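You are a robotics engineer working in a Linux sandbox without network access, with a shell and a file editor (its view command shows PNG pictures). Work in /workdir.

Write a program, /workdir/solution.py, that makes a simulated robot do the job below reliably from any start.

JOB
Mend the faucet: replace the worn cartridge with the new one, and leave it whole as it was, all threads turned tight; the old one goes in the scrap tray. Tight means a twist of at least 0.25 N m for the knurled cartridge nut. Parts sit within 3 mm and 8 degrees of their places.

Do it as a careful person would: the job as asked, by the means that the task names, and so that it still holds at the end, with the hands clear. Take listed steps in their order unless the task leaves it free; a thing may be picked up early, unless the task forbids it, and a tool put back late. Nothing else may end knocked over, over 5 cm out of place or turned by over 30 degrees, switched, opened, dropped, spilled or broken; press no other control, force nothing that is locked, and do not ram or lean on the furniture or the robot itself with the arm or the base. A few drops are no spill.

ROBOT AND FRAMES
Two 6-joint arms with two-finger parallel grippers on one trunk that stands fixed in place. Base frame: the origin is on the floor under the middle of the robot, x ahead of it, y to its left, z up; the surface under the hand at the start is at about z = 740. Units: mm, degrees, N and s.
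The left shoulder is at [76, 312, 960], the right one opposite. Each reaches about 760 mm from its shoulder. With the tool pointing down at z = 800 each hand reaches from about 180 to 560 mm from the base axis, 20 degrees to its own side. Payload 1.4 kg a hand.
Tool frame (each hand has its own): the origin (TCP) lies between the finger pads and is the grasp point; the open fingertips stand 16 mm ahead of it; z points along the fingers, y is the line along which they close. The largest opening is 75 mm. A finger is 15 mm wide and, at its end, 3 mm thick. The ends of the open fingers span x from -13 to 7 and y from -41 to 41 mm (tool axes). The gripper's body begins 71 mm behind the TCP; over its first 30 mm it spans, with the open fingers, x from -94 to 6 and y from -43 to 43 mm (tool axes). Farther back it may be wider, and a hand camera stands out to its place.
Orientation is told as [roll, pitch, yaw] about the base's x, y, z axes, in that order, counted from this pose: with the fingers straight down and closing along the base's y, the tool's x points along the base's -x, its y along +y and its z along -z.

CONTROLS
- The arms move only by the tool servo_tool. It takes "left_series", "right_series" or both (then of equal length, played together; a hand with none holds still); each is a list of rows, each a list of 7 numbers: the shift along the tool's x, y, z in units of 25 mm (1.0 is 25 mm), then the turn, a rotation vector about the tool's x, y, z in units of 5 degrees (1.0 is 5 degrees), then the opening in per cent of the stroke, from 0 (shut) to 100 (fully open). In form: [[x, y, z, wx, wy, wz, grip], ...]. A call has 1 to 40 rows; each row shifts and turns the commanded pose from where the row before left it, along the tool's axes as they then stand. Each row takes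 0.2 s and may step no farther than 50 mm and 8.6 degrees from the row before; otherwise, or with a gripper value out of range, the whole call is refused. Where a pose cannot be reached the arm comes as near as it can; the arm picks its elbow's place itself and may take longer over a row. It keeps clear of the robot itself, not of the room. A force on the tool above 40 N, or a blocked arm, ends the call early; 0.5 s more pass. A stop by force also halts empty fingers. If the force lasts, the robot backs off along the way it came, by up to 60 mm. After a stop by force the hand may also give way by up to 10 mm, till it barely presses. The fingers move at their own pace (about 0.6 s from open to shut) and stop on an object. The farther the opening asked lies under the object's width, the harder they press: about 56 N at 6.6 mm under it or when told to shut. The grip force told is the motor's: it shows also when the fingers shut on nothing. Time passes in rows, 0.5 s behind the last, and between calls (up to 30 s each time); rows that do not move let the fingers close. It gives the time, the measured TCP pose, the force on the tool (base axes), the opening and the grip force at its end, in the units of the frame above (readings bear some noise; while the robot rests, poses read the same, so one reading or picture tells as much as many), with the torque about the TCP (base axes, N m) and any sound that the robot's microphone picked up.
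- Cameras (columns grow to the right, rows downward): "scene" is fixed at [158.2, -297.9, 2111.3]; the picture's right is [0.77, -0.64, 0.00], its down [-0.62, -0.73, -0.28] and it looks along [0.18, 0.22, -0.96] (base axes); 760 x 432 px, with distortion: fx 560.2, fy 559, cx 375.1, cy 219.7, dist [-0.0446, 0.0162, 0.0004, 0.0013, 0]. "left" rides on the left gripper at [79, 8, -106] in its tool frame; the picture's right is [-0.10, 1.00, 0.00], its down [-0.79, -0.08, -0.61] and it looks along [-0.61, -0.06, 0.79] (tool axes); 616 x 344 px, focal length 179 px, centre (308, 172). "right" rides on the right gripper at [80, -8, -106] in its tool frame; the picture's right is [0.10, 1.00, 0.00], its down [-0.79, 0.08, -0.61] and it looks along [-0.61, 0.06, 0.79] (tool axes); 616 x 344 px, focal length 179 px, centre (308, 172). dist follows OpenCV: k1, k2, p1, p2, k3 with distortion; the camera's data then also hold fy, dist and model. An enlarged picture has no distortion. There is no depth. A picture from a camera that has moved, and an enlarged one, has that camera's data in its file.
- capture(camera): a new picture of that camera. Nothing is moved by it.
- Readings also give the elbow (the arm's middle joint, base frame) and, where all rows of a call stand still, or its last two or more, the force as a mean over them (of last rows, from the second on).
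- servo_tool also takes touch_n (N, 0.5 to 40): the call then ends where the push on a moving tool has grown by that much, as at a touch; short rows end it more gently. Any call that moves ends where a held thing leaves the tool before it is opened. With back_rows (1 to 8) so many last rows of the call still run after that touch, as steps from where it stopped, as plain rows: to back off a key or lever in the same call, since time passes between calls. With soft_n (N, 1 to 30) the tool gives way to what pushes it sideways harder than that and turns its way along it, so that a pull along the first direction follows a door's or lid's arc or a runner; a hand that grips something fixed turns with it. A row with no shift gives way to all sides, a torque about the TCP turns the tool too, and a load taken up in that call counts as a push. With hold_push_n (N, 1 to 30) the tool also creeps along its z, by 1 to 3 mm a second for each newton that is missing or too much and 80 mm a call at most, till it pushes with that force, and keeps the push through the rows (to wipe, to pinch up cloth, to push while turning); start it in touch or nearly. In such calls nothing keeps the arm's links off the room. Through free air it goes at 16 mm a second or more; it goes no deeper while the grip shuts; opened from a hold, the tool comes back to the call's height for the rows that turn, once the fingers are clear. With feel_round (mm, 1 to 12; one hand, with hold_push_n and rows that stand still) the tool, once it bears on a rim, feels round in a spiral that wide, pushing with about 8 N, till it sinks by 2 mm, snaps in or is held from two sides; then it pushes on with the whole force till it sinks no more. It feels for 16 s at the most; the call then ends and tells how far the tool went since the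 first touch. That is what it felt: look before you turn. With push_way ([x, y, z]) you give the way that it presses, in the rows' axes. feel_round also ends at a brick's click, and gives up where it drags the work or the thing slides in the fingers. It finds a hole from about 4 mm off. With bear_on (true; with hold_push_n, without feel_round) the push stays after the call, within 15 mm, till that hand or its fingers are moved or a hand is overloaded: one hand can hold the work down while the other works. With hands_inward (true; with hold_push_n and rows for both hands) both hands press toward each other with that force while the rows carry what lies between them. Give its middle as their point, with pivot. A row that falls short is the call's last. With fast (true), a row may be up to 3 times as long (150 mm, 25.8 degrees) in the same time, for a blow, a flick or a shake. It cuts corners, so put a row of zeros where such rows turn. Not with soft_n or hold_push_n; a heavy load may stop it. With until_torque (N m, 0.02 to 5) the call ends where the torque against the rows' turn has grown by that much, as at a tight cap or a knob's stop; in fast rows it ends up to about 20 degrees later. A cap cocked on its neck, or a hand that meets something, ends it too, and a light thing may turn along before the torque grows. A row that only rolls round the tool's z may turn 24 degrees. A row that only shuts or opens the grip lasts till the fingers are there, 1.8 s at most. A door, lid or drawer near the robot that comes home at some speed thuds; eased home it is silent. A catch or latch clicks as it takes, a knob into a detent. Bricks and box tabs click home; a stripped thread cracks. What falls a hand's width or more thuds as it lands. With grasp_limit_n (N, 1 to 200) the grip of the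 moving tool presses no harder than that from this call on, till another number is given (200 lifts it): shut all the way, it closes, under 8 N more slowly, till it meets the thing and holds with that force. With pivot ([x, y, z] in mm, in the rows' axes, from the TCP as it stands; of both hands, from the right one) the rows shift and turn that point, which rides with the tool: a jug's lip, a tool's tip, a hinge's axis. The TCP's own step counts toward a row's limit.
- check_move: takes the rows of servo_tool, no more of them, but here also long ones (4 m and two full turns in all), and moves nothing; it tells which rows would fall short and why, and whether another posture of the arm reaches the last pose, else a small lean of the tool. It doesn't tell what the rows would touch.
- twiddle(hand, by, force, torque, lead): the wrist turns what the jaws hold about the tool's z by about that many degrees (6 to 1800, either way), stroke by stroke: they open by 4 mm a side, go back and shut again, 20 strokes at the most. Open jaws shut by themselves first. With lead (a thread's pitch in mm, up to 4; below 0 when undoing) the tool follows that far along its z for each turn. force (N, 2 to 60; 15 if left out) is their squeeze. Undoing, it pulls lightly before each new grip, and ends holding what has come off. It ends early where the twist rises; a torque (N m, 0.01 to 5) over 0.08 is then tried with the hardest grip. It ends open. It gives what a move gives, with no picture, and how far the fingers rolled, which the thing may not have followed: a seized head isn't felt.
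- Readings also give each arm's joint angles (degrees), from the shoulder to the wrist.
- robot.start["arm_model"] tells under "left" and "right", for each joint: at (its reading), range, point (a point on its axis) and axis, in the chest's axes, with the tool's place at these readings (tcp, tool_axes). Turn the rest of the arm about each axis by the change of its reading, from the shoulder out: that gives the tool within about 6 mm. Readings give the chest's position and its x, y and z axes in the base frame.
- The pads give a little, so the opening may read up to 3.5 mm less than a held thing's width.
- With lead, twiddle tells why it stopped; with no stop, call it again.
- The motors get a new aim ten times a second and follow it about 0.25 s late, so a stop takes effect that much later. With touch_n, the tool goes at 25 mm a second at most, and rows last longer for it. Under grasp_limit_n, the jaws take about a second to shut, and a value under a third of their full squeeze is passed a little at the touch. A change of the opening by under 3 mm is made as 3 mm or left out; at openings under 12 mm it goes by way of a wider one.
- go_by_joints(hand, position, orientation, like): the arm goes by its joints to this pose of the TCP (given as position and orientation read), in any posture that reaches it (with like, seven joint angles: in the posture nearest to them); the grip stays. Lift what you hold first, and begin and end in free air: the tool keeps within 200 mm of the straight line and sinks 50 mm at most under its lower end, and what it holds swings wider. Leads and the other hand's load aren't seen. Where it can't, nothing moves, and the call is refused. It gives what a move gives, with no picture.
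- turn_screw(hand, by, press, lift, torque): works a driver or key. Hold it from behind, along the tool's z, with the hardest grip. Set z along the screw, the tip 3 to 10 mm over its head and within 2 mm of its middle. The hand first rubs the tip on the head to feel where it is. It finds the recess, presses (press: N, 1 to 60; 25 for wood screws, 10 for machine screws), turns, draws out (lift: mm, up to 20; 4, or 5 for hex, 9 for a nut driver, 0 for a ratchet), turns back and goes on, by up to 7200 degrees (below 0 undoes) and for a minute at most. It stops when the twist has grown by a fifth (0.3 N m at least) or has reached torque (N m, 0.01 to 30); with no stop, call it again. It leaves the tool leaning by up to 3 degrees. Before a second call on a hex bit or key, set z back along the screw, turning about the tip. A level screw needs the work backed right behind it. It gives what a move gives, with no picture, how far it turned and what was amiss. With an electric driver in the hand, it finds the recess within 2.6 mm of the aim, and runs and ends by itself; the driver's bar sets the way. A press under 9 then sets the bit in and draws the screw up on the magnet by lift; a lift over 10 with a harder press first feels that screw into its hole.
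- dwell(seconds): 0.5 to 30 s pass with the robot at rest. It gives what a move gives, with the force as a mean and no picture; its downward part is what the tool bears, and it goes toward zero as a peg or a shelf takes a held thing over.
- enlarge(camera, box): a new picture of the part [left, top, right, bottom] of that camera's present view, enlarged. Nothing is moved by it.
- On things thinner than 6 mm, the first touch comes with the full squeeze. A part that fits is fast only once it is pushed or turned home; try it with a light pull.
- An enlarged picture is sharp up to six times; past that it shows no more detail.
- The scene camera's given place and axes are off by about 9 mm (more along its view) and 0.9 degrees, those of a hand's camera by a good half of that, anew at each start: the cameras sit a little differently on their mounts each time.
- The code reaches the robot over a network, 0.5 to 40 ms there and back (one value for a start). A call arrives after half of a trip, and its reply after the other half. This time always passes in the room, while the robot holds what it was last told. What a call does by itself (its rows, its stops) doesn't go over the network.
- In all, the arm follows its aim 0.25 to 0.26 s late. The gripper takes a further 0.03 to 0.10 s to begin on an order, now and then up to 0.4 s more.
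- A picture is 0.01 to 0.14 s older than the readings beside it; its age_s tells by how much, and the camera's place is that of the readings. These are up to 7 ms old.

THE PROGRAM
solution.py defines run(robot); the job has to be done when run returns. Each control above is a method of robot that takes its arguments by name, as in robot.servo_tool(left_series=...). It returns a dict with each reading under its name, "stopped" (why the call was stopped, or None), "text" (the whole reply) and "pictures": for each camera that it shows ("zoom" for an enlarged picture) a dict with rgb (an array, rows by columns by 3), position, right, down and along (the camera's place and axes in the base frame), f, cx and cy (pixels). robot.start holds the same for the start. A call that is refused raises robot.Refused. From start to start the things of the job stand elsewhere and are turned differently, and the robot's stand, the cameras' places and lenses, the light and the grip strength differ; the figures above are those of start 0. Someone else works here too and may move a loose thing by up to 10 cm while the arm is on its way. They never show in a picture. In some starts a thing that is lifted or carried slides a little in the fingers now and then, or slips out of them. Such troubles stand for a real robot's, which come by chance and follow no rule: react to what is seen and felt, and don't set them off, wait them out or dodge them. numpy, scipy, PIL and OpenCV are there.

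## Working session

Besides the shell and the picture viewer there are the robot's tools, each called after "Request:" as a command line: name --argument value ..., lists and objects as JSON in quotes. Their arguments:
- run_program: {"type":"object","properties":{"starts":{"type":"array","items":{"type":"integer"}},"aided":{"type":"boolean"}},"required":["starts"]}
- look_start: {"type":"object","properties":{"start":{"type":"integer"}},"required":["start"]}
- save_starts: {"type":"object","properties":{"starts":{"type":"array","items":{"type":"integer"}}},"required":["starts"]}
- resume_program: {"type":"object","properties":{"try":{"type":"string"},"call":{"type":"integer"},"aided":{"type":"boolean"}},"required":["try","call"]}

Start 0 reads:
time_s: 0.0
left_position: [245.6, 483.2, 1013.5]
left_orientation: [0.8, 0.0, 0.1]
left_wrist_force: [0.5, 0.2, -1.1]
left_torque: [-0.01, 0.02, 0.01]
left_grip_width: 75.0
left_gripper_force: 0.1
left_joint angles: [-38.3, 4.6, 0.0, 92.1, 82.8, 90.6, -38.2]
left_elbow: [93.0, 326.2, 1223.1]
right_position: [262.9, -69.8, 1016.6]
right_orientation: [0.6, 0.2, 0.2]
right_wrist_force: [0.3, -0.2, 0.6]
right_torque: [0.01, 0.0, 0.01]
right_grip_width: 75.0
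right_gripper_force: 0.1
right_joint angles: [42.8, 14.8, 0.0, 79.5, 85.4, 89.4, 42.5]
right_elbow: [124.0, -240.9, 1215.0]
chest position: [-0.0, 0.2, 960.2]
chest axes: [[1.0, 0.0, 0.0], [0.0, 1.0, 0.0], [0.0, 0.0, 1.0]]
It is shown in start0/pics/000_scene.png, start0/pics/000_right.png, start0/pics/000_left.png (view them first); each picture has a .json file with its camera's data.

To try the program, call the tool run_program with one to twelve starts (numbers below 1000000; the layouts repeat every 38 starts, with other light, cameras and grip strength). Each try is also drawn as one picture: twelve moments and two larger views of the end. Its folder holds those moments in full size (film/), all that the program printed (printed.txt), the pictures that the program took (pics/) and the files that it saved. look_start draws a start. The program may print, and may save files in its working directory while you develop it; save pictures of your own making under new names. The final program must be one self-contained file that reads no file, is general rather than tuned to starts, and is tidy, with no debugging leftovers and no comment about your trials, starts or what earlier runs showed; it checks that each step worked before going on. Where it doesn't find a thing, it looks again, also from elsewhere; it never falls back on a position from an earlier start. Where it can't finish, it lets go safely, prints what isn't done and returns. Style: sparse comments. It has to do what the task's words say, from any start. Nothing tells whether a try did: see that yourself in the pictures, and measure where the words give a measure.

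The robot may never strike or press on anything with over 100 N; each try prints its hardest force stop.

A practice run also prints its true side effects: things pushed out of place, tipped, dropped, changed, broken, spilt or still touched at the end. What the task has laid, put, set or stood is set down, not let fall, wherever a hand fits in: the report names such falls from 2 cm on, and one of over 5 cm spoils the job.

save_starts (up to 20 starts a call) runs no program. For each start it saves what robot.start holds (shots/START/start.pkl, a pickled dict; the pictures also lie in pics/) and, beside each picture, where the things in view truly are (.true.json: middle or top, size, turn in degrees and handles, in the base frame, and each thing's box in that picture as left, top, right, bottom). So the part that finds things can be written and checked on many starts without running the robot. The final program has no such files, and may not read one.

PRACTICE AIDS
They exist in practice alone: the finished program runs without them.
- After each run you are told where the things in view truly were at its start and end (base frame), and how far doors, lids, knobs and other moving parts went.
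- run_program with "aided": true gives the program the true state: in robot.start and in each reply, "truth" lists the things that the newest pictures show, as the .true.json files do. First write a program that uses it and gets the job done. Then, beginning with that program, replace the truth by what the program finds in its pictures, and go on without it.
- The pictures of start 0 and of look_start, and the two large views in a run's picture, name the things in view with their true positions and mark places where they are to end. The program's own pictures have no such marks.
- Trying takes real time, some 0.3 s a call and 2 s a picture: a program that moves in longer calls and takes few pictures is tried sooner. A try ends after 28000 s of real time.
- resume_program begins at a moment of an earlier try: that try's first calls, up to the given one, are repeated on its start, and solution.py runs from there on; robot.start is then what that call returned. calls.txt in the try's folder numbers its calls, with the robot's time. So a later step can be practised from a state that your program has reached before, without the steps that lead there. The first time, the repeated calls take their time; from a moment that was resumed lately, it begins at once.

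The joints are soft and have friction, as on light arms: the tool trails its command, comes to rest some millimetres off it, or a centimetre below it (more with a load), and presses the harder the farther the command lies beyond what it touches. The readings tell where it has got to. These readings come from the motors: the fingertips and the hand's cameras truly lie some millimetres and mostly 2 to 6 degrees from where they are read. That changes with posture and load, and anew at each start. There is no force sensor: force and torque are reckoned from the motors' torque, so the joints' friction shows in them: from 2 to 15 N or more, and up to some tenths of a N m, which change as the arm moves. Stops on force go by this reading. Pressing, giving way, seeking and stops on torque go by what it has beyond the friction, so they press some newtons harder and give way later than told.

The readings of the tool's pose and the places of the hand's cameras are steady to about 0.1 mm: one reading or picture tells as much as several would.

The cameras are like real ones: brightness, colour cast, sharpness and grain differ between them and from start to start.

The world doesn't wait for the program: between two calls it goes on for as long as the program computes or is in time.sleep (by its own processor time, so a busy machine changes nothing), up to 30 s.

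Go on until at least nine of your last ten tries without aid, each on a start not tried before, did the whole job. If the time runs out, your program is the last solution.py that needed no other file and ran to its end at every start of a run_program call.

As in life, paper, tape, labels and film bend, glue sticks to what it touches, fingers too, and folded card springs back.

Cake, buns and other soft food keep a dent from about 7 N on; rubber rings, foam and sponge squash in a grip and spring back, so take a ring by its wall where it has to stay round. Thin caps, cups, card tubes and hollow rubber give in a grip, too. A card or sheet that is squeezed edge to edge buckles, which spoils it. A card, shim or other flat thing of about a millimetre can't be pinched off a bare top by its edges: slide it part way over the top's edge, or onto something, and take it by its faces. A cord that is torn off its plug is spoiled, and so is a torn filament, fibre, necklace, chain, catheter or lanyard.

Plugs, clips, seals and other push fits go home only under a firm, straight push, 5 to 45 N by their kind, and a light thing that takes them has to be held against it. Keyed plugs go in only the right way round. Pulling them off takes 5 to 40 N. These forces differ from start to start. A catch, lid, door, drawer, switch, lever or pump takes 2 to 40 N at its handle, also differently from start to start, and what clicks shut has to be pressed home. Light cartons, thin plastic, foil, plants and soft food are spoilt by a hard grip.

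```bash
cd /workdir; ls -laR . | head -50; cat start0/pics/*.json; nproc; free -g; python3 -V
```

```text
.:
total 16
drwxr-xr-x  4 agent agent 4096 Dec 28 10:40 .
drwxr-xr-x 22 root  root  4096 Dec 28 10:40 ..
drwxr-xr-x  2 agent agent 4096 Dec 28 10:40 pics
drwxr-xr-x  3 agent agent 4096 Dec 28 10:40 start0

./pics:
total 8
drwxr-xr-x 2 agent agent 4096 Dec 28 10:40 .
drwxr-xr-x 4 agent agent 4096 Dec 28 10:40 ..

./start0:
total 12
drwxr-xr-x 3 agent agent 4096 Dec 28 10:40 .
drwxr-xr-x 4 agent agent 4096 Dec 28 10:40 ..
drwxr-xr-x 2 agent agent 4096 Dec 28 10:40 pics

./start0/pics:
total 912
drwxr-xr-x 2 agent agent   4096 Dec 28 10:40 .
drwxr-xr-x 3 agent agent   4096 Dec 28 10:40 ..
-rw-r--r-- 1 agent agent    197 Jan  1  1970 000_left.json
-rw-r--r-- 1 agent agent 256470 Jan  1  1970 000_left.png
-rw-r--r-- 1 agent agent    196 Jan  1  1970 000_right.json
-rw-r--r-- 1 agent agent 266148 Jan  1  1970 000_right.png
-rw-r--r-- 1 agent agent    274 Jan  1  1970 000_scene.json
-rw-r--r-- 1 agent agent 385746 Jan  1  1970 000_scene.png
{"position": [165.5, 489.2, 1119.9], "right": [0.0972, 0.9952, 0.0143], "down": [0.7873, -0.0856, 0.6105], "along": [0.6089, -0.0482, -0.7918], "f": 179.1, "cx": 308.0, "cy": 172.0, "age_s": 0.039}{"position": [183.5, -78.6, 1123.7], "right": [-0.1006, 0.9949, 0.0123], "down": [0.7886, 0.0722, 0.6106], "along": [0.6066, 0.0711, -0.7918], "f": 179.1, "cx": 308.0, "cy": 172.0, "age_s": 0.035}{"position": [158.2, -297.9, 2111.3], "right": [0.7658, -0.6431, 0.0], "down": [-0.6168, -0.7344, -0.2831], "along": [0.182, 0.2168, -0.9591], "f": 560.2, "cx": 375.1, "cy": 219.7, "fy": 559.0, "dist": [-0.0446, 0.0162, 0.0004, 0.0013, 0], "model": "radial", "age_s": 0.088}2
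               total        used        free      shared  buff/cache   available
Mem:               3           0           3           0           0           3
Swap:              0           0           0
Python 3.13.15
```

View /workdir/start0/pics/000_scene.png

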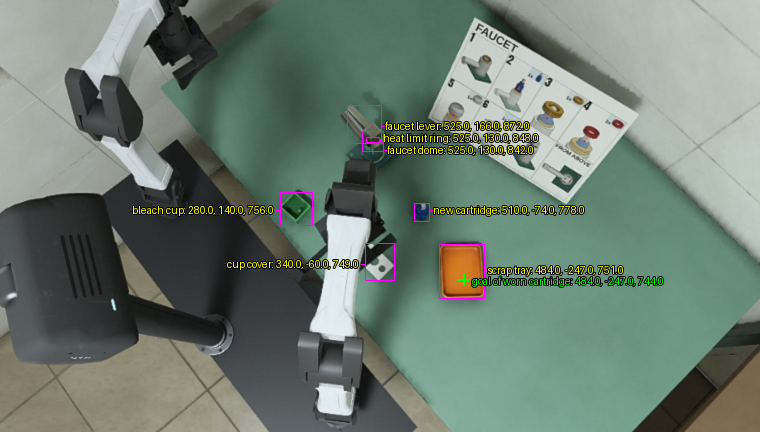

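View /workdir/start0/pics/000_right.png

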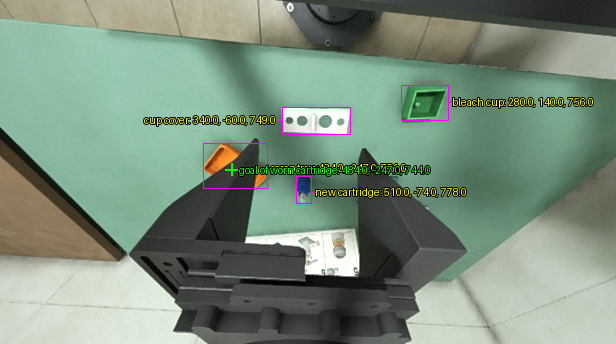

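View /workdir/start0/pics/000_left.png

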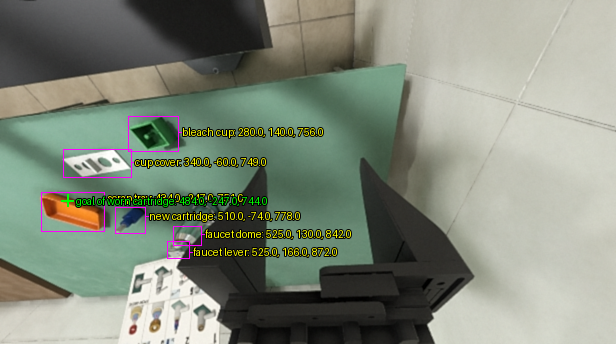

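Request:
save_starts --starts '[0,1,2,3,4,5,6,7,8,9,10,11,12,13,14,15,16,17,18,19]'

```text
shots/0: start.pkl, pics/000_scene.true.json, pics/000_right.true.json, pics/000_left.true.json
shots/1: start.pkl, pics/000_scene.true.json, pics/000_right.true.json, pics/000_left.true.json
shots/2: start.pkl, pics/000_scene.true.json, pics/000_right.true.json, pics/000_left.true.json
shots/3: start.pkl, pics/000_scene.true.json, pics/000_right.true.json, pics/000_left.true.json
shots/4: start.pkl, pics/000_scene.true.json, pics/000_right.true.json, pics/000_left.true.json
shots/5: start.pkl, pics/000_scene.true.json, pics/000_right.true.json, pics/000_left.true.json
shots/6: start.pkl, pics/000_scene.true.json, pics/000_right.true.json, pics/000_left.true.json
shots/7: start.pkl, pics/000_scene.true.json, pics/000_right.true.json, pics/000_left.true.json
shots/8: start.pkl, pics/000_scene.true.json, pics/000_right.true.json, pics/000_left.true.json
shots/9: start.pkl, pics/000_scene.true.json, pics/000_right.true.json, pics/000_left.true.json
shots/10: start.pkl, pics/000_scene.true.json, pics/000_right.true.json, pics/000_left.true.json
shots/11: start.pkl, pics/000_scene.true.json, pics/000_right.true.json, pics/000_left.true.json
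shots/12: start.pkl, pics/000_scene.true.json, pics/000_right.true.json, pics/000_left.true.json
shots/13: start.pkl, pics/000_scene.true.json, pics/000_right.true.json, pics/000_left.true.json
shots/14: start.pkl, pics/000_scene.true.json, pics/000_right.true.json, pics/000_left.true.json
shots/15: start.pkl, pics/000_scene.true.json, pics/000_right.true.json, pics/000_left.true.json
shots/16: start.pkl, pics/000_scene.true.json, pics/000_right.true.json, pics/000_left.true.json
shots/17: start.pkl, pics/000_scene.true.json, pics/000_right.true.json, pics/000_left.true.json
shots/18: start.pkl, pics/000_scene.true.json, pics/000_right.true.json, pics/000_left.true.json
shots/19: start.pkl, pics/000_scene.true.json, pics/000_right.true.json, pics/000_left.true.json
```

```bash
cd /workdir; cat > solution.py <<'E'
from PIL import Image
def run(robot):
    print({k:v for k,v in robot.start.items() if k not in ('pictures',)})
    for box in ([420,10,650,215],[440,30,560,130],[520,80,640,200],[430,90,550,190],[320,90,420,180],[390,180,460,240]):
        r=robot.enlarge(camera='scene',box=box)
        print(r['text'], r['pictures']['zoom']['rgb'].shape)
E
```

```text
(no output)
```

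Request:
run_program --starts '[0]' --aided true

```text
start 0: the program ran to its end; ended at 0 s after 6 calls; force stops 0; side effects: none; picture: runs/002_start0/film.png
truly, at the start (base frame, mm): new cartridge middle [510.0, -74.0, 778.0], turned -29.0 degrees; heat limit ring middle [525.0, 130.0, 848.0], turned -180.0 degrees; faucet lever middle [525.0, 166.0, 872.0], turned -180.0 degrees; faucet dome middle [525.0, 130.0, 842.0], turned -180.0 degrees; scrap tray top [484.0, -247.0, 744.0], turned 50.0 degrees; cup cover middle [340.0, -60.0, 749.0], turned -86.0 degrees; bleach cup middle [280.0, 140.0, 756.0], turned -82.0 degrees; scrap tray middle [484.0, -247.0, 751.0], turned 50.0 degrees
truly, at the end (base frame, mm): new cartridge middle [510.0, -74.0, 778.0], turned -29.0 degrees; heat limit ring middle [525.0, 130.0, 848.0], turned -180.0 degrees; faucet lever middle [525.0, 166.0, 872.0], turned -180.0 degrees; faucet dome middle [525.0, 130.0, 842.0], turned -180.0 degrees; scrap tray top [484.0, -247.0, 744.0], turned 50.0 degrees; cup cover middle [340.0, -60.0, 749.0], turned -86.0 degrees; bleach cup middle [280.0, 140.0, 756.0], turned -82.0 degrees; scrap tray middle [484.0, -247.0, 751.0], turned 50.0 degrees
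0], 'yaw': -180.0, 'tilt': 3, 'foot_top_z': [858.0, 887.0]}, {'name': 'faucet dome', 'centre': [525.0, 130.0, 842.0], 'size': [53.0, 53.0, 32.0], 'yaw': -180.0, 'tilt': 0, 'foot_top_z': [826.0, 858.0]}, {'name': 'scrap tray', 'top': [484.0, -247.0, 744.0], 'size': [120.0, 90.0], 'yaw': 50.0}, {'name': 'cup cover', 'centre': [340.0, -60.0, 749.0], 'size': [140.0, 53.0, 18.0], 'yaw': -86.0, 'tilt': 0, 'foot_top_z': [740.0, 758.0]}, {'name': 'bleach cup', 'centre': [280.0, 140.0, 756.0], 'size': [56.0, 53.0, 32.0], 'yaw': -82.0, 'tilt': 0, 'foot_top_z': [740.0, 772.0]}, {'name': 'scrap tray', 'centre': [484.0, -247.0, 751.0], 'size': [130.0, 100.0, 22.0], 'yaw': 50.0, 'tilt': 0, 'foot_top_z': [740.0, 762.0]}], 'arm_model': {'left': {'at': [-38.25, 4.64, 0.01, 92.15, 82.75, 90.62, -38.18], 'range': [[-148.0, 173.0], [-88.0, 118.0], [0.0, 0.0], [2.0, 175.0], [-88.0, 88.0], [2.0, 178.0], [-118.0, 118.0]], 'point': [[60.0, 300.0, -40.9], [75.7, 312.4, 0.0], [75.7, 312.4, 0.0], [92.5, 325.6, 263.1], [289.1, 480.6, 293.7], [320.6, 505.5, 220.1], [289.6, 481.5, 184.4]], 'axis': [[0.0, 0.0, -1.0], [-0.6192, 0.7853, 0.0], [0.0, 0.0, 0.0], [-0.6192, 0.7853, 0.0], [-0.6192, 0.7853, 0.0], [0.7853, 0.6191, 0.0079], [0.0005, -0.0135, 0.9999]], 'slides': [False, False, False, False, False, False, False], 'tcp': [245.5, 483.2, 53.5], 'tool_axes': [[-1.0, -0.0013, 0.0005], [-0.0012, 0.9999, 0.0135], [-0.0005, 0.0135, -0.9999]]}, 'right': {'at': [42.75, 14.79, 0.0, 79.52, 85.38, 89.41, 42.53], 'range': [[-148.0, 173.0], [-88.0, 118.0], [0.0, 0.0], [2.0, 175.0], [-88.0, 88.0], [2.0, 178.0], [-118.0, 118.0]], 'point': [[60.0, -300.0, -40.9], [74.7, -286.4, 0.0], [74.7, -286.4, 0.0], [124.2, -240.7, 255.3], [306.9, -71.7, 296.7], [336.2, -44.7, 222.9], [307.1, -71.1, 187.4]], 'axis': [[0.0, 0.0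, 1.0], [-0.6788, 0.7343, 0.0], [0.0, 0.0, 0.0], [-0.6788, 0.7343, 0.0], [-0.6788, 0.7343, 0.0], [-0.7343, -0.6788, -0.0054], [-0.0031, 0.0113, -0.9999]], 'slides': [False, False, False, False, False, False, False], 'tcp': [262.7, -69.8, 56.5], 'tool_axes': [[-1.0, -0.004, 0.003], [-0.004, 0.9999, 0.0113], [-0.0031, 0.0113, -0.9999]]}}}
2.08 times; it has an f, cx and cy of its own (434, 760, 3)
4.26 times; it has an f, cx and cy of its own (434, 760, 3)
3.57 times; it has an f, cx and cy of its own (434, 760, 3)
4.30 times; it has an f, cx and cy of its own (434, 760, 3)
4.79 times; it has an f, cx and cy of its own (434, 760, 3)
7.21 times; it has an f, cx and cy of its own (434, 760, 3)
```

```bash
cd /workdir; ls -R runs | head -60; cat runs/002_start0/printed.txt; cat shots/0/pics/000_scene.true.json
```

```text
runs:
002_start0

runs/002_start0:
calls.txt
film
film.png
pics
printed.txt
solution.py

runs/002_start0/film:
00_0s.png
01_0s.png
02_0s.png
03_0s.png
04_0s.png
05_0s.png
06_0s.png
07_0s.png
08_0s.png
09_0s.png
10_0s.png
11_0s.png

runs/002_start0/pics:
000_left.json
000_left.png
000_right.json
000_right.png
000_scene.json
000_scene.png
001_zoom.json
001_zoom.png
002_zoom.json
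002_zoom.png
003_zoom.json
003_zoom.png
004_zoom.json
004_zoom.png
005_zoom.json
005_zoom.png
006_zoom.json
006_zoom.png
{'stopped': None, 'text': 'time_s: 0.0\nleft_position: [245.6, 483.2, 1013.5]\nleft_orientation: [0.8, 0.0, 0.1]\nleft_wrist_force: [0.5, 0.2, -1.1]\nleft_torque: [-0.01, 0.02, 0.01]\nleft_grip_width: 75.0\nleft_gripper_force: 0.1\nleft_joint angles: [-38.3, 4.6, 0.0, 92.1, 82.8, 90.6, -38.2]\nleft_elbow: [93.0, 326.2, 1223.1]\nright_position: [262.9, -69.8, 1016.6]\nright_orientation: [0.6, 0.2, 0.2]\nright_wrist_force: [0.3, -0.2, 0.6]\nright_torque: [0.01, 0.0, 0.01]\nright_grip_width: 75.0\nright_gripper_force: 0.1\nright_joint angles: [42.8, 14.8, 0.0, 79.5, 85.4, 89.4, 42.5]\nright_elbow: [124.0, -240.9, 1215.0]\nchest position: [-0.0, 0.2, 960.2]\nchest axes: [[1.0, 0.0, 0.0], [0.0, 1.0, 0.0], [0.0, 0.0, 1.0]]', 'time_s': 0.0, 'left_position': [245.6, 483.2, 1013.5], 'left_orientation': [0.8, 0.0, 0.1], 'left_wrist_force': [0.5, 0.2, -1.1], 'left_torque': [-0.01, 0.02, 0.01], 'left_grip_width': 75.0, 'left_gripper_force': 0.1, 'left_joint angles': [-38.3, 4.6, 0.0, 92.1, 82.8, 90.6, -38.2], 'left_elbow': [93.0, 326.2, 1223.1], 'right_position': [262.9, -69.8, 1016.6], 'right_orientation': [0.6, 0.2, 0.2], 'right_wrist_force': [0.3, -0.2, 0.6], 'right_torque': [0.01, 0.0, 0.01], 'right_grip_width': 75.0, 'right_gripper_force': 0.1, 'right_joint angles': [42.8, 14.8, 0.0, 79.5, 85.4, 89.4, 42.5], 'right_elbow': [124.0, -240.9, 1215.0], 'chest position': [-0.0, 0.2, 960.2], 'chest axes': [[1.0, 0.0, 0.0], [0.0, 1.0, 0.0], [0.0, 0.0, 1.0]], 'truth': [{'name': 'new cartridge', 'centre': [510.0, -74.0, 778.0], 'size': [35.0, 38.0, 76.0], 'yaw': -29.0, 'tilt': 0, 'foot_top_z': [740.0, 816.0]}, {'name': 'heat limit ring', 'centre': [525.0, 130.0, 848.0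], 'size': [32.0, 32.0, 11.0], 'yaw': -180.0, 'tilt': 0, 'foot_top_z': [843.0, 854.0]}, {'name': 'faucet lever', 'centre': [525.0, 166.0, 872.0], 'size': [30.0, 101.0, 24.0], 'yaw': -180.0, 'tilt': 3, 'foot_top_z': [858.0, 887.0]}, {'name': 'faucet dome', 'centre': [525.0, 130.0, 842.0], 'size': [53.0, 53.0, 32.0], 'yaw': -180.0, 'tilt': 0, 'foot_top_z': [826.0, 858.0]}, {'name': 'scrap tray', 'top': [484.0, -247.0, 744.0], 'size': [120.0, 90.0], 'yaw': 50.0}, {'name': 'cup cover', 'centre': [340.0, -60.0, 749.0], 'size': [140.0, 53.0, 18.0], 'yaw': -86.0, 'tilt': 0, 'foot_top_z': [740.0, 758.0]}, {'name': 'bleach cup', 'centre': [280.0, 140.0, 756.0], 'size': [56.0, 53.0, 32.0], 'yaw': -82.0, 'tilt': 0, 'foot_top_z': [740.0, 772.0]}, {'name': 'scrap tray', 'centre': [484.0, -247.0, 751.0], 'size': [130.0, 100.0, 22.0], 'yaw': 50.0, 'tilt': 0, 'foot_top_z': [740.0, 762.0]}], 'arm_model': {'left': {'at': [-38.25, 4.64, 0.01, 92.15, 82.75, 90.62, -38.18], 'range': [[-148.0, 173.0], [-88.0, 118.0], [0.0, 0.0], [2.0, 175.0], [-88.0, 88.0], [2.0, 178.0], [-118.0, 118.0]], 'point': [[60.0, 300.0, -40.9], [75.7, 312.4, 0.0], [75.7, 312.4, 0.0], [92.5, 325.6, 263.1], [289.1, 480.6, 293.7], [320.6, 505.5, 220.1], [289.6, 481.5, 184.4]], 'axis': [[0.0, 0.0, -1.0], [-0.6192, 0.7853, 0.0], [0.0, 0.0, 0.0], [-0.6192, 0.7853, 0.0], [-0.6192, 0.7853, 0.0], [0.7853, 0.6191, 0.0079], [0.0005, -0.0135, 0.9999]], 'slides': [False, False, False, False, False, False, False], 'tcp': [245.5, 483.2, 53.5], 'tool_axes': [[-1.0, -0.0013, 0.0005], [-0.0012, 0.9999, 0.0135], [-0.0005, 0.0135, -0.9999]]}, 'right': {'at': [42.75, 14.79, 0.0, 79.52, 85.38, 89.41, 42.53], 'range': [[-148.0, 173.0], [-88.0, 118.0], [0.0, 0.0], [2.0, 175.0], [-88.0, 88.0], [2.0, 178.0], [-118.0, 118.0]], 'point': [[60.0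, -300.0, -40.9], [74.7, -286.4, 0.0], [74.7, -286.4, 0.0], [124.2, -240.7, 255.3], [306.9, -71.7, 296.7], [336.2, -44.7, 222.9], [307.1, -71.1, 187.4]], 'axis': [[0.0, 0.0, 1.0], [-0.6788, 0.7343, 0.0], [0.0, 0.0, 0.0], [-0.6788, 0.7343, 0.0], [-0.6788, 0.7343, 0.0], [-0.7343, -0.6788, -0.0054], [-0.0031, 0.0113, -0.9999]], 'slides': [False, False, False, False, False, False, False], 'tcp': [262.7, -69.8, 56.5], 'tool_axes': [[-1.0, -0.004, 0.003], [-0.004, 0.9999, 0.0113], [-0.0031, 0.0113, -0.9999]]}}}
2.08 times; it has an f, cx and cy of its own (434, 760, 3)
4.26 times; it has an f, cx and cy of its own (434, 760, 3)
3.57 times; it has an f, cx and cy of its own (434, 760, 3)
4.30 times; it has an f, cx and cy of its own (434, 760, 3)
4.79 times; it has an f, cx and cy of its own (434, 760, 3)
7.21 times; it has an f, cx and cy of its own (434, 760, 3)
{"time_s": 0.0, "things": [{"name": "new cartridge", "centre": [510.0, -74.0, 778.0], "size": [35.0, 38.0, 76.0], "yaw": -29.0, "tilt": 0, "foot_top_z": [740.0, 816.0], "box": [414, 203, 429, 221]}, {"name": "heat limit ring", "centre": [525.0, 130.0, 848.0], "size": [32.0, 32.0, 11.0], "yaw": -180.0, "tilt": 0, "foot_top_z": [843.0, 854.0], "box": [366, 137, 379, 142]}, {"name": "faucet lever", "centre": [525.0, 166.0, 872.0], "size": [30.0, 101.0, 24.0], "yaw": -180.0, "tilt": 3, "foot_top_z": [858.0, 887.0], "box": [347, 105, 381, 143]}, {"name": "faucet dome", "centre": [525.0, 130.0, 842.0], "size": [53.0, 53.0, 32.0], "yaw": -180.0, "tilt": 0, "foot_top_z": [826.0, 858.0], "box": [362, 131, 383, 151]}, {"name": "scrap tray", "top": [484.0, -247.0, 744.0], "size": [120.0, 90.0], "yaw": 50.0}, {"name": "cup cover", "centre": [340.0, -60.0, 749.0], "size": [140.0, 53.0, 18.0], "yaw": -86.0, "tilt": 0, "foot_top_z":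 [740.0, 758.0], "box": [365, 243, 394, 280]}, {"name": "bleach cup", "centre": [280.0, 140.0, 756.0], "size": [56.0, 53.0, 32.0], "yaw": -82.0, "tilt": 0, "foot_top_z": [740.0, 772.0], "box": [280, 192, 312, 225]}, {"name": "scrap tray", "centre": [484.0, -247.0, 751.0], "size": [130.0, 100.0, 22.0], "yaw": 50.0, "tilt": 0, "foot_top_z": [740.0, 762.0], "box": [439, 244, 484, 298]}]}
```

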